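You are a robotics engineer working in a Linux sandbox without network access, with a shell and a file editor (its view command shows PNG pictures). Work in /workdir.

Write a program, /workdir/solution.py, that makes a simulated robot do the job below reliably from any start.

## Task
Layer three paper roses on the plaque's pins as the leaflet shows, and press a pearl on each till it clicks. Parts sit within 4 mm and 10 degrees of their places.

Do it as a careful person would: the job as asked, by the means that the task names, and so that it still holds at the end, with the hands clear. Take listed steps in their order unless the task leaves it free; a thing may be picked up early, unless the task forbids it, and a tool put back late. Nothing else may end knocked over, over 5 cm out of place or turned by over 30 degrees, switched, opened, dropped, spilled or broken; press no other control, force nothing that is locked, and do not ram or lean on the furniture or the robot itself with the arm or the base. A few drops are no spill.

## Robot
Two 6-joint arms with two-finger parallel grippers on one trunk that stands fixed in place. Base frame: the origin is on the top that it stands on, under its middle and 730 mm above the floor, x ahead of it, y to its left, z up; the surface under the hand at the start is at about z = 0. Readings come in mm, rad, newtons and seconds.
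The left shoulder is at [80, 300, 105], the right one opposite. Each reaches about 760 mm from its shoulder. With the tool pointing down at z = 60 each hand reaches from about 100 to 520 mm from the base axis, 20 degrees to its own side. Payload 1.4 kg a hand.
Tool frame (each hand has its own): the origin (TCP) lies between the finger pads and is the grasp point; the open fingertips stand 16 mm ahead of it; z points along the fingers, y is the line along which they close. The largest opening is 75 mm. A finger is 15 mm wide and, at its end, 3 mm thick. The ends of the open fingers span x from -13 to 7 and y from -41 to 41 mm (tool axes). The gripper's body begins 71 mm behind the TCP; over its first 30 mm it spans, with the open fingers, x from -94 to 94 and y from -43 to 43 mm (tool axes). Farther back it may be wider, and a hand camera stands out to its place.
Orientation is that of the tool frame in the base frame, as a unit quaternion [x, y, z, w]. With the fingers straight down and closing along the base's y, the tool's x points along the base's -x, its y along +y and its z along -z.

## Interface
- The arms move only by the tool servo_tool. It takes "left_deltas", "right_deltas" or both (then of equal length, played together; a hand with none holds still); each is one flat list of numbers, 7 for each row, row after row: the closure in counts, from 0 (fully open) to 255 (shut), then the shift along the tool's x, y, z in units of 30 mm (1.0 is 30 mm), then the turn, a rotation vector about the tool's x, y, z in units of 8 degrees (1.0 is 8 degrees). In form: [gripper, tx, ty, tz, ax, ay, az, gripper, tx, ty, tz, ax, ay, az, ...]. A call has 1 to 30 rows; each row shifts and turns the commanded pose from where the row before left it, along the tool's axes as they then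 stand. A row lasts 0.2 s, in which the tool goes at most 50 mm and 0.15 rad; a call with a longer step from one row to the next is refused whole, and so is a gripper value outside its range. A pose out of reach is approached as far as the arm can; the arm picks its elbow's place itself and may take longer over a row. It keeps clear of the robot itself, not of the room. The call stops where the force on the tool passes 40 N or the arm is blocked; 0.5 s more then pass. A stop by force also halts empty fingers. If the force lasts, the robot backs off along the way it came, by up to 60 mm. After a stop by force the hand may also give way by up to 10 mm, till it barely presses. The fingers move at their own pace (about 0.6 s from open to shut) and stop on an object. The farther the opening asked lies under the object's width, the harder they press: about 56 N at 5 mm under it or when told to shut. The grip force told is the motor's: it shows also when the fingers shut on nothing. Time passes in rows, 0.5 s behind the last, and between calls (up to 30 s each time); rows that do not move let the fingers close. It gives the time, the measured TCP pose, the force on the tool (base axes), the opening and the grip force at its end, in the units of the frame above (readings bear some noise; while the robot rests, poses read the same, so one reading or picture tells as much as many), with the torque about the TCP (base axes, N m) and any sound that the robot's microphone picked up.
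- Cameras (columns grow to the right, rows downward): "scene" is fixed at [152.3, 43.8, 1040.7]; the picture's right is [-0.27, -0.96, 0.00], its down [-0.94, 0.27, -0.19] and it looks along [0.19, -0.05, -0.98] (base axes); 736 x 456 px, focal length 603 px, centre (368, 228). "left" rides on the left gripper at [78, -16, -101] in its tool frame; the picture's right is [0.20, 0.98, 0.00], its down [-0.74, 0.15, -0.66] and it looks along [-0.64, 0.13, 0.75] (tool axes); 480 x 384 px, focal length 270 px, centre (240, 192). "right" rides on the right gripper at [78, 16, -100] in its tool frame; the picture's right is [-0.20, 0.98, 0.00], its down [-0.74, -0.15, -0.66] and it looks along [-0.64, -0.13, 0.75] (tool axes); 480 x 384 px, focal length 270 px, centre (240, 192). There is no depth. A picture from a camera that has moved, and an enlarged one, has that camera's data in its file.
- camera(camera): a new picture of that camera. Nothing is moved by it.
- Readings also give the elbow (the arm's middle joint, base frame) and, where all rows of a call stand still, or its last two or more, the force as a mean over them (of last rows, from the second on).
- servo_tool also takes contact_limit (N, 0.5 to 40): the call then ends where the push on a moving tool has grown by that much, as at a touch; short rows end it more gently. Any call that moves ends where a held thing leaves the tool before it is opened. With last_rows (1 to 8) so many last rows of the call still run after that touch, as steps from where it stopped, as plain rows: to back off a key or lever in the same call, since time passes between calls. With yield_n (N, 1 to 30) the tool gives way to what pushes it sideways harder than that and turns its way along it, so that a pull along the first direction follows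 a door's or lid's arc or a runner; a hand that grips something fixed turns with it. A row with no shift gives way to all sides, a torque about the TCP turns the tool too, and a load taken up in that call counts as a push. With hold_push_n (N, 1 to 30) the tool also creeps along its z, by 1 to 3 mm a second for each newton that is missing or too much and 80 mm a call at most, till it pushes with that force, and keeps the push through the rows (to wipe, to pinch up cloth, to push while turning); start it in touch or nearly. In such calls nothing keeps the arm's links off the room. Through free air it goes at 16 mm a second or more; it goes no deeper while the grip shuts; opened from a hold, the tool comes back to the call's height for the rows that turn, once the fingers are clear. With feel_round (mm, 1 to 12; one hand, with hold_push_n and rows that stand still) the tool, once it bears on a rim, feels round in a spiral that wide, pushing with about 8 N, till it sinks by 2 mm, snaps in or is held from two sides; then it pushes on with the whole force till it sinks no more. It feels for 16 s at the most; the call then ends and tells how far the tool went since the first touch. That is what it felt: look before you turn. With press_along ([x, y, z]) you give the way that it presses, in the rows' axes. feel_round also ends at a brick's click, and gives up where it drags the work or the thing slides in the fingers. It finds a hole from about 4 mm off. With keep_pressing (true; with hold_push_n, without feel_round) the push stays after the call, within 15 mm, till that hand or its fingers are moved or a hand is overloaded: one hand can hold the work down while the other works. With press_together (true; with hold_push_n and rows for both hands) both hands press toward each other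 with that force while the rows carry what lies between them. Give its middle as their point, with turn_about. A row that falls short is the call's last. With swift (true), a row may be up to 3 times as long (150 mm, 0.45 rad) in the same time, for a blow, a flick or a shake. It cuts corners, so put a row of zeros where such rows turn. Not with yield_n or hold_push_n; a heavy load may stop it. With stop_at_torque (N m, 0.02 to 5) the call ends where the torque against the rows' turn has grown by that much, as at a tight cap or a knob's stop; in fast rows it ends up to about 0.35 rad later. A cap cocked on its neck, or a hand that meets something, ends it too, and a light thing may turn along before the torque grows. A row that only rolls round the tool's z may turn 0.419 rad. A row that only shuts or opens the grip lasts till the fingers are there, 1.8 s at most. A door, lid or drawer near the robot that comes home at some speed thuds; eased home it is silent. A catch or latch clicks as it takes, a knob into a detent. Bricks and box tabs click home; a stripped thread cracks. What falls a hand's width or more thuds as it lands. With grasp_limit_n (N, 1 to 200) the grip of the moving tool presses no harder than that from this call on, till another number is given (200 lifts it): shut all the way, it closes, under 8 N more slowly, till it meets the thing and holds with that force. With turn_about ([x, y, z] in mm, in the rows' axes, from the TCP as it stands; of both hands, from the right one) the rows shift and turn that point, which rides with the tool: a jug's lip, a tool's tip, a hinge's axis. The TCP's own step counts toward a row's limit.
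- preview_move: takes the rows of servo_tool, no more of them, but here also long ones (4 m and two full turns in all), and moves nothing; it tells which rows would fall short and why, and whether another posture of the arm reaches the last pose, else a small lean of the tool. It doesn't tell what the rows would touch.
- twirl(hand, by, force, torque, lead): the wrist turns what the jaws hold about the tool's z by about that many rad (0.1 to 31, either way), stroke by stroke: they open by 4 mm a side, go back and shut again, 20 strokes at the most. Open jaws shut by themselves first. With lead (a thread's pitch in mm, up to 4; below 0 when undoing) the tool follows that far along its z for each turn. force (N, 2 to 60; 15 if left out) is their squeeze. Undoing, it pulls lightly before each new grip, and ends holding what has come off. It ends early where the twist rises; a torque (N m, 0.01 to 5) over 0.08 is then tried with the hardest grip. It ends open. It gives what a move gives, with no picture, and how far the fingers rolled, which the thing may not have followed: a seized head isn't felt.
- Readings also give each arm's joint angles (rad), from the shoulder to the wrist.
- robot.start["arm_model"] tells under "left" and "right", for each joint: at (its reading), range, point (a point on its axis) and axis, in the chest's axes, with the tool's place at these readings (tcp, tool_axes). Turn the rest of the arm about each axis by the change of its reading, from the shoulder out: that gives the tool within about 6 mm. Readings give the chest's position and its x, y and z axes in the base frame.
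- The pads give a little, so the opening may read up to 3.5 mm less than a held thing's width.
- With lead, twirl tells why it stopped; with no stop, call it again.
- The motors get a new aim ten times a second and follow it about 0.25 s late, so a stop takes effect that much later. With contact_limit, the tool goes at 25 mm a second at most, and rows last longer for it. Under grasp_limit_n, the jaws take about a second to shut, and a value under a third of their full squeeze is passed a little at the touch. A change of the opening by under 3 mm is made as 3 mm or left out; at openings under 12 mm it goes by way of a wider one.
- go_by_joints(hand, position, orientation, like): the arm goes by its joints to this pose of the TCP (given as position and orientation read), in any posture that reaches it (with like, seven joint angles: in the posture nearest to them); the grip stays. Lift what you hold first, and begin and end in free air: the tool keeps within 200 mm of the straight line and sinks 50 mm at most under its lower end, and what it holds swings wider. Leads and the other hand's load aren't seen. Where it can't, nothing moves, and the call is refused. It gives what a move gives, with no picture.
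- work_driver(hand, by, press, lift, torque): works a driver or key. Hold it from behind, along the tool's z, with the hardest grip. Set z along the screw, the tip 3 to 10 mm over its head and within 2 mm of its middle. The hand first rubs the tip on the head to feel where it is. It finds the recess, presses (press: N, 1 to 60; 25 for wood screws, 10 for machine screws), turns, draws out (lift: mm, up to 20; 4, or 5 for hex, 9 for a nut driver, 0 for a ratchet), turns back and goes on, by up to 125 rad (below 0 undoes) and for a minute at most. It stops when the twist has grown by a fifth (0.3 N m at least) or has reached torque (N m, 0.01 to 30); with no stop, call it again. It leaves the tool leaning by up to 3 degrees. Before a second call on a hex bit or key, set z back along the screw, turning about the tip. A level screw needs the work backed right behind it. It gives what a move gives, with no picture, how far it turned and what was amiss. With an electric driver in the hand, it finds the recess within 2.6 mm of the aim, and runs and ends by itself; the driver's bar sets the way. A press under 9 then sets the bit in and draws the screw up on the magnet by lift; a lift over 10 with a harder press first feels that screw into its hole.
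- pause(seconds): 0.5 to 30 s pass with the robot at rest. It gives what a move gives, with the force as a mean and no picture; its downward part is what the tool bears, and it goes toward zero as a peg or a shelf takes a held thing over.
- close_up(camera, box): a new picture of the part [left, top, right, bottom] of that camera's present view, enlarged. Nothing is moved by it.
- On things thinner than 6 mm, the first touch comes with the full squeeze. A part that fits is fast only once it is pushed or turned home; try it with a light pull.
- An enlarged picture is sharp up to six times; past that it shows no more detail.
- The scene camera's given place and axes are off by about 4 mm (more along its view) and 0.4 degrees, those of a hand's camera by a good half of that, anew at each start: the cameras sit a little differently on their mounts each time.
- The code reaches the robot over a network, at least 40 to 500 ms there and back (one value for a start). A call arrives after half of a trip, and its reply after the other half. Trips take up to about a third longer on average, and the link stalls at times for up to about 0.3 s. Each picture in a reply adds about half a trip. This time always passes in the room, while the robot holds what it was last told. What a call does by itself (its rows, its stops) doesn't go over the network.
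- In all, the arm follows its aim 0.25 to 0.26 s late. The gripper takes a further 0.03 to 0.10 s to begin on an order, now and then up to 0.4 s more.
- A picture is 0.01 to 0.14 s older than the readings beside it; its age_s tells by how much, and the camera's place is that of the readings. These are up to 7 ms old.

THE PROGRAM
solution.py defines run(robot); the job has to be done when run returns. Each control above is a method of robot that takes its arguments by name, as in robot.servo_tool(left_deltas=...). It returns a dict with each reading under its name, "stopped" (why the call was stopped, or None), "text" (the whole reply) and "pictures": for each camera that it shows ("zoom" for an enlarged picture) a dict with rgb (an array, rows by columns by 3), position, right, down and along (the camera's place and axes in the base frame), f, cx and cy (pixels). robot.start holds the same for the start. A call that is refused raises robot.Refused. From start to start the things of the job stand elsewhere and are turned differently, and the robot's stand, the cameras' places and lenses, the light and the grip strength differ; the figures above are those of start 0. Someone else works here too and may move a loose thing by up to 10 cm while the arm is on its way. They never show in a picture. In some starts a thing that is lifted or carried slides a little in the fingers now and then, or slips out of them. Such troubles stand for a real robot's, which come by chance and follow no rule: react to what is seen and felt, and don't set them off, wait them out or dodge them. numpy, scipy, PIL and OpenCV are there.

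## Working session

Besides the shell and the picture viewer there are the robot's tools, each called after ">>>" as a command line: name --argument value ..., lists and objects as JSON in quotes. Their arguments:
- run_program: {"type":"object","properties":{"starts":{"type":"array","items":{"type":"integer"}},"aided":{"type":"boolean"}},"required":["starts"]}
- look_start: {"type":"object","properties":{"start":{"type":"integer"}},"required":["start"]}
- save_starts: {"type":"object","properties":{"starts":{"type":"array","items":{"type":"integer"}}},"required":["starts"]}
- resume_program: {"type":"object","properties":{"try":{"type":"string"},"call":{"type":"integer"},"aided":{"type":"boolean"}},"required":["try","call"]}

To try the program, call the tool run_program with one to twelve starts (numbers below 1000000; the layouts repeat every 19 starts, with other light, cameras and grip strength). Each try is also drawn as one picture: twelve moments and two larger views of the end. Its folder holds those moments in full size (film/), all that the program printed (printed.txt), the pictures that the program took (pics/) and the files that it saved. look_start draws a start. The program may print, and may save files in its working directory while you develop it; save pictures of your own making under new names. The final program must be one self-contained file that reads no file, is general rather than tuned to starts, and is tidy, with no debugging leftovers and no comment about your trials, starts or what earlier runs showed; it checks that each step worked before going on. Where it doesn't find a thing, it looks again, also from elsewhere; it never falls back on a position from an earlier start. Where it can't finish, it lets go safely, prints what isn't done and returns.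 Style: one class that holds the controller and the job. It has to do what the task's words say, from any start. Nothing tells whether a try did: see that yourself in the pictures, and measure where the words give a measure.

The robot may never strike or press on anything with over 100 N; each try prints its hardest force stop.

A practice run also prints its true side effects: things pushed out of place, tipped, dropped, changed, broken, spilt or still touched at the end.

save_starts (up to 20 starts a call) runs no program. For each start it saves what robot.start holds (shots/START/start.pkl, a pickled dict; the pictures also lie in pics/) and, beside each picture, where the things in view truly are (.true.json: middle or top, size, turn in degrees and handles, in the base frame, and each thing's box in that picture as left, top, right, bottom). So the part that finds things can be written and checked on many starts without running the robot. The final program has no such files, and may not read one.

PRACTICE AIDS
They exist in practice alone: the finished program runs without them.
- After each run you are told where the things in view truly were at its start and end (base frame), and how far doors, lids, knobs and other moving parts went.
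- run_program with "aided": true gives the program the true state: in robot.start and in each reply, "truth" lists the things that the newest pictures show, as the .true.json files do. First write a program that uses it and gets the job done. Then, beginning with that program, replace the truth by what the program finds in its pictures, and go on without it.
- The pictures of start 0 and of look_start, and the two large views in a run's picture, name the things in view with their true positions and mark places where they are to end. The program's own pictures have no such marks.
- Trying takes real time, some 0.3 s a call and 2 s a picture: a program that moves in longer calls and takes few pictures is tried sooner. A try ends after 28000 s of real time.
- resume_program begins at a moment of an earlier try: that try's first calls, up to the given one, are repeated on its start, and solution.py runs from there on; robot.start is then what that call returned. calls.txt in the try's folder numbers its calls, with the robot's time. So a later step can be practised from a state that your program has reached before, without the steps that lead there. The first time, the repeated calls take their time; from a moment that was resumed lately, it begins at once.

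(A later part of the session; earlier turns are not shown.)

>>> run_program --starts '[900,901,903,1,2,4,5,6,7,9,10,11]'

```text
start 900: the program ran to its end; ended at 44 s after 134 calls; force stops 0; side effects: none; picture: runs/018_start900/film.png
truly, at the start (base frame, mm): green leaf layer middle [485.0, 291.0, 16.0], turned -38.0 degrees; green leaf layer middle [271.0, -306.0, 16.0], turned 16.0 degrees; green leaf layer middle [438.0, -210.0, 16.0], turned 88.0 degrees; large pink petal layer middle [284.0, -402.0, 16.0], turned -146.0 degrees; large yellow petal layer middle [286.0, 171.0, 16.0], turned -109.0 degrees; large teal petal layer middle [481.0, 3.0, 16.0], turned -58.0 degrees; medium pink petal layer middle [494.0, 77.0, 16.0], turned 126.0 degrees; medium teal petal layer middle [364.0, 215.0, 16.0], turned -54.0 degrees; small pink petal layer middle [517.0, -199.0, 16.0], turned -136.0 degrees; small yellow petal layer middle [502.0, -279.0, 16.0], turned 77.0 degrees; small teal petal layer middle [383.0, -280.0, 16.0], turned 98.0 degrees; pearl cap middle [522.0, 133.0, 16.0], turned -101.0 degrees; pearl cap middle [517.0, -114.0, 16.0], turned 62.0 degrees; pearl cap middle [526.0, 170.0, 16.0], turned 127.0 degrees; wooden heart middle [499.0, -510.0, 9.0], turned -75.0 degrees; brown project board middle [380.0, -50.0, 5.0], turned -90.0 degrees
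truly, at the end (base frame, mm): green leaf layer middle [485.0, 291.0, 16.0], turned -38.0 degrees; green leaf layer middle [271.0, -306.0, 16.0], turned 16.0 degrees; green leaf layer middle [438.0, -210.0, 16.0], turned 88.0 degrees; large pink petal layer middle [284.0, -402.0, 16.0], turned -146.0 degrees; large yellow petal layer middle [286.0, 171.0, 16.0], turned -109.0 degrees; large teal petal layer middle [481.0, 3.0, 16.0], turned -58.0 degrees; medium pink petal layer middle [494.0, 77.0, 16.0], turned 126.0 degrees; medium teal petal layer middle [364.0, 215.0, 16.0], turned -54.0 degrees; small pink petal layer middle [517.0, -199.0, 16.0], turned -136.0 degrees; small yellow petal layer middle [502.0, -279.0, 16.0], turned 77.0 degrees; small teal petal layer middle [383.0, -280.0, 16.0], turned 98.0 degrees; pearl cap middle [522.0, 133.0, 16.0], turned -101.0 degrees; pearl cap middle [517.0, -114.0, 16.0], turned 62.0 degrees; pearl cap middle [526.0, 170.0, 16.0], turned 127.0 degrees; wooden heart middle [499.0, -510.0, 9.0], turned -75.0 degrees; brown project board middle [380.0, -50.0, 5.0], turned -90.0 degrees

start 901: the program ran to its end; ended at 420 s after 185 calls; force stops 0; side effects: rose leaf is still touched; picture: runs/018_start901/film.png
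truly, at the start (base frame, mm): green leaf layer middle [282.0, -221.0, 16.0], turned 89.0 degrees; green leaf layer middle [455.0, -90.0, 16.0], turned 164.0 degrees; large pink petal layer middle [495.0, -229.0, 16.0], turned 82.0 degrees; large yellow petal layer middle [257.0, 281.0, 16.0], turned 124.0 degrees; large teal petal layer middle [420.0, 329.0, 16.0], turned 7.0 degrees; medium pink petal layer middle [525.0, 320.0, 16.0], turned -61.0 degrees; medium yellow petal layer middle [347.0, -258.0, 16.0], turned -169.0 degrees; medium teal petal layer middle [326.0, 490.0, 9.0], turned -104.0 degrees; small pink petal layer middle [526.0, -116.0, 16.0], turned -141.0 degrees; small yellow petal layer middle [420.0, 168.0, 16.0], turned 80.0 degrees; small teal petal layer middle [470.0, 106.0, 16.0], turned 103.0 degrees; pearl cap middle [459.0, 225.0, 16.0], turned -40.0 degrees; pearl cap middle [526.0, 247.0, 16.0], turned -29.0 degrees; pearl cap middle [431.0, 25.0, 16.0], turned 92.0 degrees; teal t-shirt middle [338.0, -400.0, 33.0], its own corners (two of the hem, then the upper outer ends) [[259.0, -347.0, 2.0], [434.0, -327.0, 5.0], [405.0, -395.0, 1.0], [316.0, -403.0, 1.0]], the middle of its top edge [402.0, -417.0, 2.0], 18% lying open; wooden heart middle [499.0, -360.0, 9.0], turned -75.0 degrees
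truly, at the end (base frame, mm): green leaf layer middle [190.0, 430.0, 7.0], turned 72.0 degrees; green leaf layer middle [341.0, -98.0, 154.0], turned 60.0 degrees; green leaf layer middle [455.0, -90.0, 16.0], turned 164.0 degrees; large pink petal layer middle [495.0, -229.0, 16.0], turned 82.0 degrees; large yellow petal layer middle [438.0, 397.0, 16.0], turned 69.0 degrees; large teal petal layer middle [398.0, 299.0, 16.0], turned -104.0 degrees; medium pink petal layer middle [525.0, 320.0, 16.0], turned -61.0 degrees; medium yellow petal layer middle [375.0, -204.0, 16.0], turned 55.0 degrees; medium teal petal layer middle [326.0, 490.0, 9.0], turned -104.0 degrees; small yellow petal layer middle [420.0, 168.0, 16.0], turned 80.0 degrees; small teal petal layer middle [470.0, 106.0, 16.0], turned 103.0 degrees; pearl cap middle [457.0, 222.0, 16.0], turned -124.0 degrees; pearl cap middle [525.0, 244.0, 16.0], turned -113.0 degrees; pearl cap middle [428.0, 25.0, 16.0], turned 175.0 degrees; wall plaque middle [330.0, 100.0, 31.0], turned -90.0 degrees; brown project board middle [380.0, 100.0, 5.0], turned -90.0 degrees

start 903: the program ran to its end; ended at 471 s after 251 calls; force stops 0; side effects: none; picture: runs/018_start903/film.png
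truly, at the start (base frame, mm): green leaf layer middle [414.0, 242.0, 16.0], turned 48.0 degrees; green leaf layer middle [373.0, -440.0, 16.0], turned 33.0 degrees; green leaf layer middle [393.0, -268.0, 16.0], turned -58.0 degrees; large pink petal layer middle [470.0, -374.0, 16.0], turned 141.0 degrees; large yellow petal layer middle [185.0, 193.0, 7.0], turned 39.0 degrees; large teal petal layer middle [530.0, 80.0, 16.0], turned -177.0 degrees; medium pink petal layer middle [447.0, 74.0, 16.0], turned -13.0 degrees; medium yellow petal layer middle [232.0, -257.0, 16.0], turned -56.0 degrees; medium teal petal layer middle [531.0, 144.0, 16.0], turned -21.0 degrees; small pink petal layer middle [427.0, -103.0, 16.0], turned -68.0 degrees; small yellow petal layer middle [477.0, -58.0, 16.0], turned 162.0 degrees; small teal petal layer middle [505.0, -217.0, 16.0], turned 64.0 degrees; pearl cap middle [559.0, -283.0, 9.0], turned -28.0 degrees; pearl cap middle [530.0, -179.0, 16.0], turned 137.0 degrees; pearl cap middle [488.0, 129.0, 16.0], turned 1.0 degrees; brown project board middle [380.0, -100.0, 5.0], turned -90.0 degrees
truly, at the end (base frame, mm): green leaf layer middle [414.0, 242.0, 16.0], turned 48.0 degrees; green leaf layer middle [373.0, -440.0, 16.0], turned 33.0 degrees; green leaf layer middle [393.0, -268.0, 16.0], turned -58.0 degrees; large pink petal layer middle [470.0, -374.0, 16.0], turned 141.0 degrees; large yellow petal layer middle [402.0, 96.0, 16.0], turned -138.0 degrees; large teal petal layer middle [530.0, 80.0, 16.0], turned -177.0 degrees; medium pink petal layer middle [367.0, 129.0, 16.0], turned 16.0 degrees; medium yellow petal layer middle [386.0, -357.0, 16.0], turned -134.0 degrees; medium teal petal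 layer middle [531.0, 144.0, 16.0], turned -21.0 degrees; small pink petal layer middle [444.0, -146.0, 16.0], turned -160.0 degrees; small teal petal layer middle [443.0, -223.0, 16.0], turned 45.0 degrees; pearl cap middle [559.0, -283.0, 9.0], turned -28.0 degrees; pearl cap middle [528.0, -181.0, 16.0], turned -139.0 degrees; pearl cap middle [488.0, 126.0, 16.0], turned -83.0 degrees; brown project board middle [380.0, -100.0, 5.0], turned -90.0 degrees; wall plaque middle [332.0, -100.0, 31.0], turned -90.0 degrees

start 1: the program ran to its end; ended at 1487 s after 853 calls; force stops 0; side effects: none; picture: runs/018_start1/film.png
truly, at the start (base frame, mm): green leaf layer middle [368.0, 359.0, 16.0], turned -119.0 degrees; green leaf layer middle [345.0, -266.0, 16.0], turned -155.0 degrees; green leaf layer middle [448.0, -128.0, 16.0], turned 40.0 degrees; large pink petal layer middle [432.0, -352.0, 16.0], turned -45.0 degrees; large yellow petal layer middle [161.0, 187.0, 7.0], turned -149.0 degrees; large teal petal layer middle [513.0, 218.0, 16.0], turned 14.0 degrees; medium pink petal layer middle [396.0, 225.0, 16.0], turned -66.0 degrees; medium yellow petal layer middle [171.0, -81.0, 7.0], turned 40.0 degrees; medium teal petal layer middle [281.0, 332.0, 16.0], turned 92.0 degrees; small pink petal layer middle [523.0, -65.0, 16.0], turned 138.0 degrees; small yellow petal layer middle [515.0, -143.0, 16.0], turned 176.0 degrees; small teal petal layer middle [348.0, -164.0, 16.0], turned 15.0 degrees; pearl cap middle [512.0, 66.0, 16.0], turned 37.0 degrees; pearl cap middle [505.0, -13.0, 16.0], turned -173.0 degrees; pearl cap middle [422.0, 11.0, 16.0], turned -72.0 degrees; wooden heart middle [499.0, -460.0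, 9.0], turned -75.0 degrees
truly, at the end (base frame, mm): green leaf layer middle [341.0, 72.0, 30.0], turned -168.0 degrees; green leaf layer middle [353.0, 0.0, 30.0], turned -119.0 degrees; green leaf layer middle [341.0, -72.0, 30.0], turned 61.0 degrees; large pink petal layer middle [341.0, 71.0, 36.0], turned -27.0 degrees; large yellow petal layer middle [353.0, -1.0, 36.0], turned -114.0 degrees; large teal petal layer middle [341.0, -72.0, 36.0], turned -29.0 degrees; medium pink petal layer middle [341.0, 72.0, 41.0], turned -95.0 degrees; medium yellow petal layer middle [353.0, 0.0, 41.0], turned 21.0 degrees; medium teal petal layer middle [341.0, -72.0, 41.0], turned 28.0 degrees; small pink petal layer middle [342.0, 72.0, 47.0], turned 175.0 degrees; small yellow petal layer middle [353.0, 0.0, 47.0], turned 153.0 degrees; small teal petal layer middle [341.0, -72.0, 47.0], turned 27.0 degrees; pearl cap middle [341.0, -72.0, 55.0], turned 22.0 degrees; pearl cap middle [353.0, 0.0, 55.0], turned -6.0 degrees; pearl cap middle [342.0, 72.0, 55.0], turned -23.0 degrees; teal t-shirt middle [338.0, -500.0, 33.0], its own corners (two of the hem, then the upper outer ends) [[259.0, -447.0, 2.0], [434.0, -427.0, 5.0], [405.0, -495.0, 1.0], [316.0, -503.0, 1.0]], the middle of its top edge [402.0, -517.0, 2.0], 18% lying open

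start 2: the program ran to its end; ended at 1470 s after 885 calls; force stops 0; side effects: none; picture: runs/018_start2/film.png
truly, at the start (base frame, mm): green leaf layer middle [356.0, 396.0, 16.0], turned 73.0 degrees; green leaf layer middle [489.0, -238.0, 16.0], turned -65.0 degrees; green leaf layer middle [432.0, -145.0, 16.0], turned -134.0 degrees; large pink petal layer middle [226.0, -63.0, 16.0], turned 15.0 degrees; large yellow petal layer middle [211.0, 215.0, 11.0], turned 60.0 degrees; large teal petal layer middle [501.0, 252.0, 16.0], turned 25.0 degrees; medium pink petal layer middle [411.0, 256.0, 16.0], turned -76.0 degrees; medium yellow petal layer middle [353.0, -212.0, 16.0], turned 21.0 degrees; medium teal petal layer middle [233.0, 348.0, 16.0], turned -8.0 degrees; small pink petal layer middle [481.0, -72.0, 16.0], turned -174.0 degrees; small yellow petal layer middle [448.0, 115.0, 16.0], turned -64.0 degrees; small teal petal layer middle [410.0, 197.0, 16.0], turned -173.0 degrees; pearl cap middle [535.0, 80.0, 16.0], turned 65.0 degrees; pearl cap middle [521.0, -30.0, 16.0], turned -163.0 degrees; pearl cap middle [534.0, 116.0, 16.0], turned 150.0 degrees; teal t-shirt middle [338.0, -450.0, 33.0], its own corners (two of the hem, then the upper outer ends) [[259.0, -397.0, 2.0], [434.0, -377.0, 5.0], [405.0, -445.0, 1.0], [316.0, -453.0, 1.0]], the middle of its top edge [402.0, -467.0, 2.0], 18% lying open
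truly, at the end (base frame, mm): green leaf layer middle [342.0, 123.0, 30.0], turned 22.0 degrees; green leaf layer middle [342.0, -22.0, 30.0], turned -32.0 degrees; green leaf layer middle [354.0, 51.0, 30.0], turned -104.0 degrees; large pink petal layer middle [342.0, 122.0, 36.0], turned 30.0 degrees; large yellow petal layer middle [354.0, 51.0, 36.0], turned 71.0 degrees; large teal petal layer middle [342.0, -22.0, 36.0], turned -14.0 degrees; medium pink petal layer middle [342.0, 123.0, 41.0], turned -91.0 degrees; medium yellow petal layer middle [354.0, 50.0, 41.0], turned 50.0 degrees; medium teal petal layer middle [342.0, -22.0, 41.0], turned -78.0 degrees; small pink petal layer middle [342.0, 122.0, 47.0], turned -166.0 degrees; small yellow petal layer middle [354.0, 50.0, 47.0], turned -74.0 degrees; small teal petal layer middle [342.0, -22.0, 47.0], turned 149.0 degrees; pearl cap middle [354.0, 50.0, 55.0], turned -36.0 degrees; pearl cap middle [342.0, -22.0, 55.0], turned -122.0 degrees; pearl cap middle [342.0, 122.0, 55.0], turned 52.0 degrees; teal t-shirt middle [338.0, -450.0, 33.0], its own corners (two of the hem, then the upper outer ends) [[259.0, -397.0, 2.0], [434.0, -377.0, 5.0], [405.0, -445.0, 1.0], [316.0, -453.0, 1.0]], the middle of its top edge [402.0, -467.0, 2.0], 18% lying open

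start 4: the program ran to its end; ended at 1445 s after 927 calls; force stops 0; side effects: none; picture: runs/018_start4/film.png
truly, at the start (base frame, mm): green leaf layer middle [487.0, 318.0, 16.0], turned -103.0 degrees; green leaf layer middle [320.0, -349.0, 16.0], turned -112.0 degrees; green leaf layer middle [455.0, -190.0, 16.0], turned 164.0 degrees; large pink petal layer middle [367.0, -255.0, 16.0], turned 22.0 degrees; large yellow petal layer middle [199.0, 197.0, 8.0], turned 34.0 degrees; large teal petal layer middle [521.0, 85.0, 16.0], turned -90.0 degrees; medium pink petal layer middle [414.0, 189.0, 16.0], turned 56.0 degrees; medium yellow petal layer middle [408.0, -367.0, 16.0], turned 177.0 degrees; medium teal petal layer middle [279.0, 239.0, 16.0], turned 26.0 degrees; small pink petal layer middle [476.0, -39.0, 16.0], turned 167.0 degrees; small yellow petal layer middle [434.0, 36.0, 16.0], turned 5.0 degrees; small teal petal layer middle [521.0, -82.0, 16.0], turned 24.0 degrees; pearl cap middle [441.0, 100.0, 16.0], turned -67.0 degrees; pearl cap middle [383.0, -143.0, 16.0], turned -14.0 degrees; pearl cap middle [363.0, -183.0, 16.0], turned -117.0 degrees; wooden heart middle [499.0, -460.0, 9.0], turned -75.0 degrees
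truly, at the end (base frame, mm): green leaf layer middle [341.0, 73.0, 30.0], turned -142.0 degrees; green leaf layer middle [342.0, -72.0, 30.0], turned -60.0 degrees; green leaf layer middle [353.0, 1.0, 30.0], turned -170.0 degrees; large pink petal layer middle [342.0, 73.0, 36.0], turned 64.0 degrees; large yellow petal layer middle [353.0, 0.0, 36.0], turned -3.0 degrees; large teal petal layer middle [342.0, -72.0, 36.0], turned -112.0 degrees; medium pink petal layer middle [342.0, 73.0, 41.0], turned 36.0 degrees; medium yellow petal layer middle [354.0, 0.0, 41.0], turned -125.0 degrees; medium teal petal layer middle [341.0, -71.0, 41.0], turned -26.0 degrees; small pink petal layer middle [341.0, 72.0, 47.0], turned -4.0 degrees; small yellow petal layer middle [353.0, 0.0, 47.0], turned -1.0 degrees; small teal petal layer middle [341.0, -71.0, 47.0], turned 29.0 degrees; pearl cap middle [342.0, 72.0, 55.0], turned 21.0 degrees; pearl cap middle [354.0, 0.0, 55.0], turned -11.0 degrees; pearl cap middle [342.0, -72.0, 55.0], turned -160.0 degrees; teal t-shirt middle [338.0, -500.0, 33.0], its own corners (two of the hem, then the upper outer ends) [[259.0, -447.0, 2.0], [434.0, -427.0, 5.0], [405.0, -495.0, 1.0], [316.0, -503.0, 1.0]], the middle of its top edge [402.0, -517.0, 2.0], 18% lying open

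start 5: the program ran to its end; ended at 1348 s after 946 calls; force stops 0; side effects: none; picture: runs/018_start5/film.png
truly, at the start (base frame, mm): green leaf layer middle [496.0, 268.0, 16.0], turned 167.0 degrees; green leaf layer middle [456.0, -245.0, 16.0], turned 175.0 degrees; green leaf layer middle [446.0, -164.0, 16.0], turned 177.0 degrees; large pink petal layer middle [450.0, -321.0, 16.0], turned 86.0 degrees; large yellow petal layer middle [256.0, 343.0, 16.0], turned -176.0 degrees; large teal petal layer middle [460.0, 195.0, 16.0], turned -176.0 degrees; medium pink petal layer middle [530.0, 96.0, 16.0], turned -81.0 degrees; medium yellow petal layer middle [303.0, -369.0, 16.0], turned -167.0 degrees; medium teal petal layer middle [211.0, 262.0, 11.0], turned 138.0 degrees; small pink petal layer middle [491.0, -35.0, 16.0], turned -139.0 degrees; small yellow petal layer middle [464.0, 57.0, 16.0], turned -75.0 degrees; small teal petal layer middle [524.0, -139.0, 16.0], turned -109.0 degrees; pearl cap middle [440.0, -49.0, 16.0], turned 149.0 degrees; pearl cap middle [389.0, -180.0, 16.0], turned 15.0 degrees; pearl cap middle [368.0, 190.0, 16.0], turned -133.0 degrees; wooden heart middle [499.0, -460.0, 9.0], turned -75.0 degrees
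truly, at the end (base frame, mm): green leaf layer middle [341.0, 72.0, 30.0], turned 128.0 degrees; green leaf layer middle [341.0, -72.0, 30.0], turned -156.0 degrees; green leaf layer middle [353.0, 0.0, 30.0], turned -158.0 degrees; large pink petal layer middle [341.0, 72.0, 36.0], turned 138.0 degrees; large yellow petal layer middle [353.0, 0.0, 36.0], turned 126.0 degrees; large teal petal layer middle [341.0, -71.0, 36.0], turned 140.0 degrees; medium pink petal layer middle [340.0, 72.0, 41.0], turned 149.0 degrees; medium yellow petal layer middle [353.0, 0.0, 41.0], turned -112.0 degrees; medium teal petal layer middle [341.0, -72.0, 41.0], turned -147.0 degrees; small pink petal layer middle [341.0, 72.0, 47.0], turned 177.0 degrees; small yellow petal layer middle [353.0, 0.0, 47.0], turned -128.0 degrees; small teal petal layer middle [341.0, -72.0, 47.0], turned 7.0 degrees; pearl cap middle [353.0, 1.0, 56.0], turned 34.0 degrees; pearl cap middle [341.0, -72.0, 55.0], turned 16.0 degrees; pearl cap middle [341.0, 72.0, 55.0], turned 165.0 degrees; teal t-shirt middle [338.0, -500.0, 33.0], its own corners (two of the hem, then the upper outer ends) [[259.0, -447.0, 2.0], [434.0, -427.0, 5.0], [405.0, -495.0, 1.0], [316.0, -503.0, 1.0]], the middle of its top edge [402.0, -517.0, 2.0], 18% lying open

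start 6: the program ran to its end; ended at 769 s after 387 calls; force stops 0; side effects: rose large is still touched; rose board is still touched; kid tee is still touched; picture: runs/018_start6/film.png
truly, at the start (base frame, mm): green leaf layer middle [180.0, -213.0, 16.0], turned 51.0 degrees; green leaf layer middle [408.0, -89.0, 16.0], turned -46.0 degrees; large pink petal layer middle [338.0, -258.0, 16.0], turned -139.0 degrees; large yellow petal layer middle [266.0, 470.0, 16.0], turned 14.0 degrees; large teal petal layer middle [414.0, 120.0, 16.0], turned 113.0 degrees; medium pink petal layer middle [256.0, 315.0, 16.0], turned 133.0 degrees; medium yellow petal layer middle [420.0, -177.0, 16.0], turned 67.0 degrees; medium teal petal layer middle [354.0, 380.0, 16.0], turned -128.0 degrees; small pink petal layer middle [423.0, 184.0, 16.0], turned -111.0 degrees; small yellow petal layer middle [330.0, 227.0, 16.0], turned 4.0 degrees; small teal petal layer middle [289.0, -131.0, 16.0], turned 167.0 degrees; pearl cap middle [414.0, -5.0, 16.0], turned 140.0 degrees; pearl cap middle [331.0, -61.0, 16.0], turned 139.0 degrees; pearl cap middle [426.0, 277.0, 16.0], turned 73.0 degrees; wooden heart middle [399.0, -360.0, 9.0], turned -75.0 degrees; teal t-shirt middle [238.0, -400.0, 33.0], its own corners (two of the hem, then the upper outer ends) [[159.0, -347.0, 2.0], [334.0, -327.0, 5.0], [305.0, -395.0, 1.0], [216.0, -403.0, 1.0]], the middle of its top edge [302.0, -417.0, 2.0], 18% lying open
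truly, at the end (base frame, mm): green leaf layer middle [243.0, 172.0, 30.0], turned 14.0 degrees; green leaf layer middle [254.0, 100.0, 30.0], turned 114.0 degrees; green leaf layer middle [242.0, 29.0, 30.0], turned -26.0 degrees; large pink petal layer middle [221.0, -217.0, 76.0], turned 161.0 degrees; large yellow petal layer middle [266.0, 471.0, 16.0], turned 14.0 degrees; large teal petal layer middle [414.0, 121.0, 16.0], turned 113.0 degrees; medium pink petal layer middle [256.0, 316.0, 16.0], turned 133.0 degrees; medium yellow petal layer middle [420.0, -176.0, 16.0], turned 67.0 degrees; medium teal petal layer middle [354.0, 381.0, 16.0], turned -128.0 degrees; small pink petal layer middle [423.0, 185.0, 16.0], turned -111.0 degrees; small yellow petal layer middle [330.0, 228.0, 16.0], turned 4.0 degrees; small teal petal layer middle [289.0, -130.0, 16.0], turned 167.0 degrees; pearl cap middle [415.0, -2.0, 16.0], turned 58.0 degrees; pearl cap middle [332.0, -58.0, 16.0], turned 57.0 degrees; pearl cap middle [423.0, 278.0, 16.0], turned 157.0 degrees; teal t-shirt middle [236.0, -399.0, 32.0], its own corners (two of the hem, then the upper outer ends) [[157.0, -347.0, 2.0], [330.0, -322.0, 6.0], [305.0, -395.0, 1.0], [216.0, -403.0, 1.0]], the middle of its top edge [302.0, -417.0, 2.0], 18% lying open

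start 7: the program ran to its end; ended at 1369 s after 994 calls; force stops 0; side effects: none; picture: runs/018_start7/film.png
truly, at the start (base frame, mm): green leaf layer middle [485.0, 291.0, 16.0], turned -38.0 degrees; green leaf layer middle [271.0, -306.0, 16.0], turned 16.0 degrees; green leaf layer middle [438.0, -210.0, 16.0], turned 88.0 degrees; large pink petal layer middle [284.0, -402.0, 16.0], turned -146.0 degrees; large yellow petal layer middle [286.0, 171.0, 16.0], turned -109.0 degrees; large teal petal layer middle [481.0, 3.0, 16.0], turned -58.0 degrees; medium pink petal layer middle [494.0, 77.0, 16.0], turned 126.0 degrees; medium yellow petal layer middle [212.0, 55.0, 11.0], turned 92.0 degrees; medium teal petal layer middle [364.0, 215.0, 16.0], turned -54.0 degrees; small pink petal layer middle [517.0, -199.0, 16.0], turned -136.0 degrees; small yellow petal layer middle [502.0, -279.0, 16.0], turned 77.0 degrees; small teal petal layer middle [383.0, -280.0, 16.0], turned 98.0 degrees; pearl cap middle [522.0, 133.0, 16.0], turned -101.0 degrees; pearl cap middle [517.0, -114.0, 16.0], turned 62.0 degrees; pearl cap middle [526.0, 170.0, 16.0], turned 127.0 degrees; wooden heart middle [499.0, -510.0, 9.0], turned -75.0 degrees
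truly, at the end (base frame, mm): green leaf layer middle [342.0, 22.0, 30.0], turned -81.0 degrees; green leaf layer middle [354.0, -51.0, 30.0], turned 56.0 degrees; green leaf layer middle [342.0, -122.0, 30.0], turned 109.0 degrees; large pink petal layer middle [343.0, 22.0, 36.0], turned -78.0 degrees; large yellow petal layer middle [354.0, -50.0, 36.0], turned -125.0 degrees; large teal petal layer middle [342.0, -122.0, 36.0], turned -66.0 degrees; medium pink petal layer middle [342.0, 22.0, 41.0], turned 112.0 degrees; medium yellow petal layer middle [354.0, -51.0, 41.0], turned -35.0 degrees; medium teal petal layer middle [342.0, -123.0, 41.0], turned -115.0 degrees; small pink petal layer middle [342.0, 21.0, 47.0], turned -161.0 degrees; small yellow petal layer middle [354.0, -51.0, 47.0], turned 116.0 degrees; small teal petal layer middle [342.0, -123.0, 47.0], turned 155.0 degrees; pearl cap middle [342.0, -122.0, 55.0], turned -133.0 degrees; pearl cap middle [354.0, -50.0, 55.0], turned -15.0 degrees; pearl cap middle [342.0, 22.0, 56.0], turned 31.0 degrees; teal t-shirt middle [338.0, -550.0, 33.0], its own corners (two of the hem, then the upper outer ends) [[259.0, -497.0, 2.0], [434.0, -477.0, 5.0], [405.0, -545.0, 1.0], [316.0, -553.0, 1.0]], the middle of its top edge [402.0, -567.0, 2.0], 18% lying open

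start 9: the program ran to its end; ended at 1084 s after 775 calls; force stops 0; side effects: none; picture: runs/018_start9/film.png
truly, at the start (base frame, mm): green leaf layer middle [458.0, 305.0, 16.0], turned -9.0 degrees; green leaf layer middle [490.0, -347.0, 16.0], turned -68.0 degrees; green leaf layer middle [383.0, -270.0, 16.0], turned -83.0 degrees; large pink petal layer middle [347.0, -406.0, 16.0], turned -174.0 degrees; large yellow petal layer middle [319.0, 336.0, 13.0], turned -110.0 degrees; large teal petal layer middle [374.0, 146.0, 16.0], turned 56.0 degrees; medium pink petal layer middle [530.0, 133.0, 16.0], turned -107.0 degrees; medium yellow petal layer middle [312.0, -217.0, 16.0], turned -166.0 degrees; medium teal petal layer middle [268.0, 141.0, 16.0], turned 174.0 degrees; small pink petal layer middle [499.0, -97.0, 16.0], turned 42.0 degrees; small yellow petal layer middle [505.0, -10.0, 16.0], turned -126.0 degrees; small teal petal layer middle [527.0, -154.0, 16.0], turned 153.0 degrees; pearl cap middle [413.0, -68.0, 16.0], turned -57.0 degrees; pearl cap middle [416.0, -12.0, 16.0], turned 96.0 degrees; pearl cap middle [524.0, -201.0, 16.0], turned 107.0 degrees; wooden heart middle [499.0, -510.0, 9.0], turned -75.0 degrees
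truly, at the end (base frame, mm): green leaf layer middle [342.0, 22.0, 30.0], turned -58.0 degrees; green leaf layer middle [341.0, -122.0, 30.0], turned -27.0 degrees; green leaf layer middle [354.0, -51.0, 30.0], turned -37.0 degrees; large pink petal layer middle [342.0, 22.0, 36.0], turned -128.0 degrees; large yellow petal layer middle [353.0, -51.0, 36.0], turned 116.0 degrees; large teal petal layer middle [342.0, -122.0, 36.0], turned 28.0 degrees; medium pink petal layer middle [341.0, 22.0, 41.0], turned -85.0 degrees; medium yellow petal layer middle [353.0, -50.0, 41.0], turned -147.0 degrees; medium teal petal layer middle [341.0, -122.0, 41.0], turned 145.0 degrees; small pink petal layer middle [341.0, 22.0, 47.0], turned 159.0 degrees; small yellow petal layer middle [353.0, -50.0, 47.0], turned -117.0 degrees; small teal petal layer middle [341.0, -122.0, 47.0], turned -96.0 degrees; pearl cap middle [354.0, -50.0, 55.0], turned 19.0 degrees; pearl cap middle [342.0, 22.0, 55.0], turned -10.0 degrees; pearl cap middle [342.0, -122.0, 55.0], turned -135.0 degrees; teal t-shirt middle [338.0, -550.0, 33.0], its own corners (two of the hem, then the upper outer ends) [[259.0, -497.0, 2.0], [434.0, -477.0, 5.0], [405.0, -545.0, 1.0], [316.0, -553.0, 1.0]], the middle of its top edge [402.0, -567.0, 2.0], 18% lying open

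start 10: the program ran to its end; ended at 1189 s after 818 calls; force stops 0; side effects: none; picture: runs/018_start10/film.png
truly, at the start (base frame, mm): green leaf layer middle [414.0, 242.0, 16.0], turned 48.0 degrees; green leaf layer middle [373.0, -440.0, 16.0], turned 33.0 degrees; green leaf layer middle [393.0, -268.0, 16.0], turned -58.0 degrees; large pink petal layer middle [470.0, -374.0, 16.0], turned 141.0 degrees; large yellow petal layer middle [185.0, 193.0, 7.0], turned 39.0 degrees; large teal petal layer middle [530.0, 80.0, 16.0], turned -177.0 degrees; medium pink petal layer middle [447.0, 74.0, 16.0], turned -13.0 degrees; medium yellow petal layer middle [232.0, -257.0, 16.0], turned -56.0 degrees; medium teal petal layer middle [531.0, 144.0, 16.0], turned -21.0 degrees; small pink petal layer middle [427.0, -103.0, 16.0], turned -68.0 degrees; small yellow petal layer middle [477.0, -58.0, 16.0], turned 162.0 degrees; small teal petal layer middle [505.0, -217.0, 16.0], turned 64.0 degrees; pearl cap middle [559.0, -283.0, 9.0], turned -28.0 degrees; pearl cap middle [530.0, -179.0, 16.0], turned 137.0 degrees; pearl cap middle [488.0, 129.0, 16.0], turned 1.0 degrees; brown project board middle [380.0, -100.0, 5.0], turned -90.0 degrees
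truly, at the end (base frame, mm): green leaf layer middle [341.0, -172.0, 30.0], turned -49.0 degrees; green leaf layer middle [354.0, -100.0, 30.0], turned 87.0 degrees; green leaf layer middle [341.0, -28.0, 30.0], turned -7.0 degrees; large pink petal layer middle [342.0, -28.0, 36.0], turned -166.0 degrees; large yellow petal layer middle [354.0, -100.0, 36.0], turned -3.0 degrees; large teal petal layer middle [341.0, -172.0, 36.0], turned 111.0 degrees; medium pink petal layer middle [342.0, -28.0, 41.0], turned -31.0 degrees; medium yellow petal layer middle [353.0, -100.0, 41.0], turned -33.0 degrees; medium teal petal layer middle [341.0, -173.0, 41.0], turned -83.0 degrees; small pink petal layer middle [341.0, -28.0, 47.0], turned -58.0 degrees; small yellow petal layer middle [353.0, -101.0, 47.0], turned -94.0 degrees; small teal petal layer middle [341.0, -172.0, 47.0], turned 28.0 degrees; pearl cap middle [354.0, -100.0, 55.0], turned -172.0 degrees; pearl cap middle [342.0, -28.0, 55.0], turned 23.0 degrees; pearl cap middle [342.0, -172.0, 55.0], turned -22.0 degrees; teal t-shirt middle [338.0, -600.0, 33.0], its own corners (two of the hem, then the upper outer ends) [[259.0, -547.0, 2.0], [434.0, -527.0, 5.0], [405.0, -595.0, 1.0], [316.0, -603.0, 1.0]], the middle of its top edge [402.0, -617.0, 2.0], 18% lying open

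start 11: the program ran to its end; ended at 1293 s after 848 calls; force stops 0; side effects: none; picture: runs/018_start11/film.png
truly, at the start (base frame, mm): green leaf layer middle [292.0, 303.0, 16.0], turned -154.0 degrees; green leaf layer middle [380.0, -192.0, 16.0], turned 10.0 degrees; green leaf layer middle [498.0, -40.0, 16.0], turned -46.0 degrees; large pink petal layer middle [473.0, -209.0, 16.0], turned -124.0 degrees; large yellow petal layer middle [481.0, 431.0, 16.0], turned -133.0 degrees; large teal petal layer middle [460.0, 295.0, 16.0], turned -176.0 degrees; medium pink petal layer middle [387.0, 278.0, 16.0], turned 157.0 degrees; medium yellow petal layer middle [210.0, 204.0, 11.0], turned 27.0 degrees; medium teal petal layer middle [261.0, 475.0, 16.0], turned -85.0 degrees; small pink petal layer middle [479.0, 114.0, 16.0], turned 45.0 degrees; small yellow petal layer middle [548.0, 243.0, 10.0], turned 93.0 degrees; small teal petal layer middle [391.0, -116.0, 16.0], turned 91.0 degrees; pearl cap middle [447.0, 70.0, 16.0], turned -141.0 degrees; pearl cap middle [507.0, 236.0, 16.0], turned -2.0 degrees; pearl cap middle [498.0, 180.0, 16.0], turned 31.0 degrees; teal t-shirt middle [338.0, -400.0, 33.0], its own corners (two of the hem, then the upper outer ends) [[259.0, -347.0, 2.0], [434.0, -327.0, 5.0], [405.0, -395.0, 1.0], [316.0, -403.0, 1.0]], the middle of its top edge [402.0, -417.0, 2.0], 18% lying open
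truly, at the end (base frame, mm): green leaf layer middle [342.0, 173.0, 30.0], turned -178.0 degrees; green leaf layer middle [341.0, 28.0, 30.0], turned 38.0 degrees; green leaf layer middle [353.0, 100.0, 30.0], turned -26.0 degrees; large pink petal layer middle [341.0, 173.0, 36.0], turned -31.0 degrees; large yellow petal layer middle [353.0, 101.0, 36.0], turned 174.0 degrees; large teal petal layer middle [341.0, 28.0, 36.0], turned 140.0 degrees; medium pink petal layer middle [342.0, 172.0, 41.0], turned 132.0 degrees; medium yellow petal layer middle [353.0, 100.0, 41.0], turned 24.0 degrees; medium teal petal layer middle [341.0, 28.0, 41.0], turned 169.0 degrees; small pink petal layer middle [342.0, 173.0, 47.0], turned 79.0 degrees; small yellow petal layer middle [354.0, 100.0, 47.0], turned 108.0 degrees; small teal petal layer middle [341.0, 28.0, 47.0], turned 110.0 degrees; pearl cap middle [342.0, 172.0, 55.0], turned 31.0 degrees; pearl cap middle [354.0, 100.0, 55.0], turned 12.0 degrees; pearl cap middle [342.0, 28.0, 55.0], turned -33.0 degrees; teal t-shirt middle [338.0, -400.0, 33.0], its own corners (two of the hem, then the upper outer ends) [[259.0, -347.0, 2.0], [434.0, -327.0, 5.0], [405.0, -395.0, 1.0], [316.0, -403.0, 1.0]], the middle of its top edge [402.0, -417.0, 2.0], 18% lying open
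```

```bash
cd /workdir; for s in 1 2 4 5 7 9 10 11; do echo "--- $s"; grep -E "TROUBLE|False|plaque (True|False)|unnamed|!!" runs/018_start$s/out.txt | grep -v -E "heard: snap|pick False|bore" | cut -c1-190; done; echo; grep -v -E "check|lined|seated|hold " runs/018_start6/out.txt | cut -c1-260 | sed -n '15,62p'
```

```text
--- 1
[255   468] TROUBLE RuntimeError('it has slid in the fingers') ['thread', 'check_hold', 'check_hold']
[267   492]   seated False (-6.5, np.float64(2.963314075550885))
--- 2
[234   381]   inspect False large yellow [221.1 215.8  12.1] tilt 28 az -158 n2 q[0.98 0.94 0.   0.  ]
[238   385]   inspect False large yellow [221.7 215.5  11.4] tilt 35 az 172 n3 q[0.99 0.94 0.01 0.  ]
[257   420]   inspect False large yellow [315.5 234.6  16. ] tilt 0 az 0 n2 q[0.99 0.95 0.04 0.  ]
[457   734]   inspect False small pink [ 264.2 -115.8   18. ] tilt 20 az -72 n1 q[0.99 0.87 0.   0.  ]
[461   741]    unnamed ['small'] teal [283. -39.  30.]
[480   779]   inspect False small pink [339.8 234.2  17.6] tilt 15 az 55 n1 q[0.99 0.91 0.   0.  ]
[484   787]   inspect False small pink [340.6 234.3  16. ] tilt 0 az 0 n2 q[0.98 0.91 0.   0.  ]
[562   898] TROUBLE RuntimeError('it has slid in the fingers') ['thread', 'check_hold', 'check_hold']
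[574   917]   seated False (-4.5, np.float64(3.891077322809911))
[796  1312]   inspect False pearl white [530.1 -33.4  15.9] tilt 90 az 16 n1 q[1.   0.87 0.   0.9 ]
[817  1350]    unnamed ['pearl'] white [293. -65.  16.]
--- 4
[ 63   109]    unnamed ['pearl'] white [ 551. -200.    7.]
[105   179]    unnamed ['pearl'] white [ 551. -201.    7.]
[117   198] TROUBLE RuntimeError('it has slid in the fingers') ['thread', 'check_hold', 'check_hold']
[129   219]   seated False (-3.25, np.float64(1.9739323533037565))
[409   608]   inspect False medium teal [280.3 235.   20. ] tilt 48 az -27 n1 q[0.96 0.   0.   0.  ]
[477   726]   inspect False small pink [ 247.  -157.2   22.4] tilt 105 az 77 n1 q[1. 0. 0. 0.]
[483   746]   inspect False small pink [ 243.2 -156.1   16. ] tilt 0 az 0 n2 q[1.   0.92 0.   0.  ]
[572   871] TROUBLE RuntimeError("it doesn't go on its pin") ['thread']
[585   891]   seated False (-6.0, np.float64(3.882703780540026))
[649   988]   inspect False small teal [512.2 -72.2  16. ] tilt 0 az 0 n2 q[0.99 0.92 0.   0.  ]
--- 5
[332   450] TROUBLE RuntimeError('a pose is out of reach') ['pick', 'pick', 'travel', 'go']
[336   456]   seated False (-4.25, np.float64(3.015934836404083))
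[337   462] TROUBLE RuntimeError('a pose is out of reach') ['pick', 'pick', 'travel', 'go']
[341   468]   seated False (-4.25, np.float64(3.040408399037637))
[342   473] TROUBLE RuntimeError('a pose is out of reach') ['pick', 'pick', 'travel', 'go']
[346   480]   seated False (-4.25, np.float64(3.0211388257105405))
[347   485] TROUBLE RuntimeError('a pose is out of reach') ['pick', 'pick', 'travel', 'go']
[351   491]   seated False (-4.25, np.float64(2.963720333876551))
[352   497] TROUBLE RuntimeError('a pose is out of reach') ['pick', 'pick', 'travel', 'go']
[356   503]   seated False (-4.25, np.float64(3.0334878065615856))
[357   509] TROUBLE RuntimeError('a pose is out of reach') ['pick', 'pick', 'travel', 'go']
[361   515]   seated False (-4.25, np.float64(3.0363460675394918))
[363   525]    !! servo_tool None ["left hand out of reach, approached as far as the arm can: row 22 (row 22: the arm would meet the robot's body; short by 4.0 mm and 0.07 rad)"]
[363   525] TROUBLE RuntimeError("the arm can't get there") ['pick', 'pick', 'travel', 'go', 'follow', 'play_aims']
[369   538]   seated False (-4.25, np.float64(3.1001701781143423))
[430   630]   inspect False small pink [489.4 -18.2  20.5] tilt 83 az 108 n1 q[1. 0. 0. 0.]
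[524   757] TROUBLE RuntimeError("it doesn't go on its pin") ['thread']
[536   774]   seated False (-5.5, np.float64(4.247552420347505))
[604   857] TROUBLE RuntimeError('a pose is out of reach') ['pick', 'pick', 'travel', 'go']
[607   861]   seated False (-5.5, np.float64(3.8621954277797377))
[729  1030]    unnamed ['pearl'] white [ 353. -110.   16.]
[784  1122]    unnamed ['pearl'] white [377.   7.  30.]
[785  1122]    unnamed ['pearl'] white [ 360. -110.   16.]
--- 7
[ 59    87]    unnamed ['pearl'] white [570.  80.   7.]
[ 65    97]    unnamed ['pearl'] white [ 573. -335.    7.]
[ 66    97]    unnamed ['pearl'] white [570.  76.   7.]
[ 78   112]    unnamed ['pearl'] white [ 574. -335.    7.]
[ 81   116]    unnamed ['pearl'] white [ 573. -336.    7.]
[ 84   120]    unnamed ['pearl'] white [ 573. -336.    7.]
[ 87   123]    unnamed ['pearl'] white [ 574. -335.    7.]
[167   220]    unnamed ['pearl'] white [571.  78.   7.]
[343   411] TROUBLE RuntimeError("it doesn't go on its pin") ['thread']
[357   433]   seated False (-5.0, np.float64(3.0488538483335663))
[400   501] TROUBLE RuntimeError('it has slid in the fingers') ['thread', 'check_hold', 'check_hold']
[412   518]   seated False (-4.25, np.float64(2.781522114018514))
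[480   600]    plaque True [-0.14  1.08 -0.04] ([90, 51], 153)
[486   614]   inspect False medium yellow [222.   58.1  11.7] tilt 53 az -168 n2 q[0.99 0.88 0.01 0.  ]
[491   627]   inspect False medium yellow [221.4  59.6  10.6] tilt 41 az 167 n1 q[0.99 0.95 0.   0.  ]
[514   673]    unnamed ['pearl'] white [277.  61.  30.]
[904  1241]    unnamed ['pearl'] white [ 572. -335.    7.]
[911  1251]    unnamed ['pearl'] white [ 574. -335.    7.]
[914  1254]    unnamed ['pearl'] white [ 574. -335.    7.]
[917  1258]    unnamed ['pearl'] white [ 574. -336.    7.]
[920  1262]    unnamed ['pearl'] white [ 573. -336.    7.]
[923  1265]    unnamed ['pearl'] white [ 574. -335.    7.]
[933  1282]    unnamed ['pearl'] white [266. 104.  16.]
[948  1307]    unnamed ['pearl'] white [573.  79.   7.]
[952  1317]    unnamed ['pearl'] white [380.  54.  30.]
--- 9
[ 28    50]    plaque True [ 1.81  0.31 -0.02] ([75, 49], 124)
[ 35    57]    unnamed ['pearl'] yellow [306. 324.  16.]
[189   259]   inspect False large pink [ 347.9 -409.2   33. ] tilt 92 az 65 n1 q[0.94 0.   0.   0.  ]
[221   307]   inspect False large yellow [308.7 337.   11.9] tilt 38 az 86 n1 q[0.99 0.94 0.   0.  ]
[403   534]    unnamed ['pearl'] white [257.  63.  30.]
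[436   576]    unnamed ['pearl'] white [ 375. -168.   16.]
[523   692]   inspect False small teal [ 517.3 -154.1   16. ] tilt 0 az 0 n2 q[0.99 0.94 0.   0.  ]
--- 10
[ 78   123]   inspect False leaf green [ 368.6 -268.3   34.3] tilt 63 az -2 n1 q[0.99 0.75 0.34 0.  ]
[477   687]    unnamed ['small'] teal [283.   5.  30.]
[598   855]    unnamed ['pearl'] white [ 407. -183.   16.]
[688   983]   inspect False pearl white [ 570.3 -272.6    9.7] tilt 124 az 177 n1 q[0.99 0.82 0.   0.92]
--- 11
[514   783]   inspect False small yellow [560.7 232.2   9.9] tilt 50 az 5 n2 q[1.   0.88 0.   0.  ]
[536   820]    unnamed ['small', 'pearl'] yellow [360. 273.  16.]
[536   820]   inspect False small yellow [359.5 272.4  19.5] tilt 73 az 62 n1 q[0.99 0.72 0.03 0.  ]
[544   832]   inspect False small yellow [358.6 273.8  18.8] tilt 62 az -16 n1 q[0.99 0.8  0.   0.  ]
[549   838]    unnamed ['medium', 'small', 'pearl'] yellow [360. 273.  16.]
[549   838]   inspect False small yellow [360.9 274.9  19.2] tilt 69 az -133 n1 q[0.99 0.7  0.   0.  ]
[557   852]   inspect False small yellow [358.9 274.1  18.7] tilt 62 az -7 n1 q[0.98 0.8  0.   0.  ]
[561   856]   inspect False small yellow [361.3 274.7  19. ] tilt 67 az -122 n1 q[0.91 0.79 0.   0.  ]
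[565   863]   inspect False small yellow [358.2 274.6  18.9] tilt 56 az -7 n2 q[0.99 0.87 0.   0.  ]
[570   870]   inspect False small yellow [358.3 274.1  18.9] tilt 57 az -13 n1 q[0.99 0.77 0.   0.  ]

[ 69   137]    found small teal [ 280.  -122.1   16. ] tilt 0 az 0 n1 q[0.98 0.95 0.   0.  ]
[ 75   157]    found large pink [ 329.6 -248.    16. ] tilt 0 az 0 n1 q[1.   0.95 0.   0.  ]
[ 75   157] ===== leaf 0
[ 75   157] plan leaf green [167.5 476.3  16.2] tilt 2 az 80 n1 q[1.   0.94 0.03 0.  ] | left head 60 (bear 59 r 197) lean 0 end 0 crowd 0.0 0.2s
[ 80   169]   inspect True leaf green [167.3 476.   16.5] tilt 4 az 66 n2 q[0.99 0.94 0.   0.  ]
[ 84   181]   pick True opening 57.6
[ 84   181]   put_down
[ 95   203]    found leaf green [347.4  71.3  16. ] tilt 0 az 0 n1 q[0.99 0.93 0.   0.  ]
[ 95   203]   put at [344.67  68.88  16.68]
[ 95   203] plan leaf green [347.4  71.3  16. ] tilt 0 az 0 n1 q[0.99 0.93 0.   0.  ] | left head -40 (bear -40 r 366) lean 0 end None crowd 0.0 0.2s
[ 99   208]   inspect True leaf green [347.   71.4  16. ] tilt 0 az 0 n2 q[1.   0.92 0.   0.  ]
[105   224]   pick True opening 57.3
[125   252] ===== leaf 1
[125   252] plan leaf green [401.5 -81.7  16. ] tilt 0 az 0 n1 q[0.95 0.96 0.02 0.  ] | right head 10 (bear 30 r 415) lean 12 end None crowd 0.0 0.3s
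[130   266]   inspect False leaf green [373.8 -49.   37.6] tilt 85 az -111 n1 q[0.73 0.6  0.2  0.  ]
[130   266]   pick False opening 72.0
[130   266] plan leaf green [ 171.1 -207.9   16. ] tilt 0 az 0 n1 q[1.   0.95 0.07 0.  ] | right head 70 (bear 32 r 153) lean 12 end None crowd 0.0 0.3s
[134   275]   inspect True leaf green [ 171.5 -202.4   16. ] tilt 0 az 0 n2 q[0.99 0.92 0.02 0.  ]
[135   278]    !! servo_tool None ["right hand out of reach, approached as far as the arm can: row 3 (row 3: the arm would meet the robot's body; short by 6.0 mm and 0.0 rad)"]
[135   278] TROUBLE RuntimeError("the arm can't get there") ['pick', 'pick', 'go', 'follow', 'play_aims']
[141   293] plan leaf green [ 171.5 -202.4   16. ] tilt 0 az 0 n2 q[0.99 0.92 0.02 0.  ] | right head -0 (bear 34 r 156) lean 12 end None crowd 0.0 0.3s
[146   306]   inspect True leaf green [ 171.6 -203.8   16. ] tilt 0 az 0 n3 q[0.99 0.93 0.01 0.  ]
[150   317]   pick True opening 57.3
[172   351] ===== leaf 2
[177   366]    found leaf green [376.4 -36.1  16. ] tilt 0 az 0 n1 q[1.   0.95 0.02 0.  ]
[177   366] plan leaf green [376.4 -36.1  16. ] tilt 0 az 0 n1 q[1.   0.95 0.02 0.  ] | right head 40 (bear 37 r 419) lean 0 end None crowd 0.0 0.2s
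[182   380]   inspect True leaf green [374.5 -33.1  16. ] tilt 0 az 0 n2 q[0.99 0.92 0.   0.  ]
[184   388]   pick True opening 57.6
[216   432] ===== large 0
[216   432] plan large pink [ 329.6 -248.    16. ] tilt 0 az 0 n1 q[1.   0.95 0.   0.  ] | right head 10 (bear 8 r 290) lean 20 end None crowd 0.0 0.7s
[220   441]   inspect True large pink [ 329.5 -247.9   16. ] tilt 0 az 0 n2 q[1.   0.96 0.   0.  ]
[225   455]   pick True opening 45.3
[257   504]   put_down
[266   520]    found large pink [343.7  69.4  16. ] tilt 0 az 0 n1 q[1.   0.97 0.   0.  ]
[266   520]   put at [345.41  70.93  16.75]
[269   526] plan large pink [343.7  69.4  16. ] tilt 0 az 0 n1 q[1.   0.97 0.   0.  ] | left head -40 (bear -41 r 365) lean 0 end None crowd 0.0 0.2s
[275   543]   inspect True large pink [343.8  69.4  16. ] tilt 0 az 0 n2 q[0.99 0.94 0.   0.  ]
[280   557]   pick True opening 45.6
[295   580]   put_down
[305   597]    found large pink [345.6  70.6  16. ] tilt 0 az 0 n1 q[0.98 0.96 0.   0.  ]
[305   597]   put at [345.87  69.99  16.71]
[308   603] plan large pink [345.6  70.6  16. ] tilt 0 az 0 n1 q[0.98 0.96 0.   0.  ] | left head -40 (bear -40 r 365) lean 0 end None crowd 0.0 0.2s
[312   611]   inspect True large pink [346.2  70.6  16. ] tilt 0 az 0 n2 q[0.99 0.95 0.   0.  ]
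[316   623]   pick True opening 45.3
[330   645]    !! servo_tool stopped in row 4 (left hand): the held thing left the tool; the commanded pose is now the measured one ['stopped in row 4 (left hand): the held thing left the tool; the commanded pose is now the measured one']
[330   645] TROUBLE RuntimeError('stopped in row 4 (left hand): the held thing left the tool; the commanded pose is now the measured one') ['thread', 'shift', 'follow', 'play_aims']
[341   660]    found large pink [219.8 253.4  20.5] tilt 35 az 110 n1 q[1.   0.89 0.17 0.  ]
[341   660] plan large pink [219.8 253.4  20.5] tilt 35 az 110 n1 q[1.   0.89 0.17 0.  ] | left head -70 (bear -19 r 162) lean 12 end -22 crowd 0.0 0.2s
```

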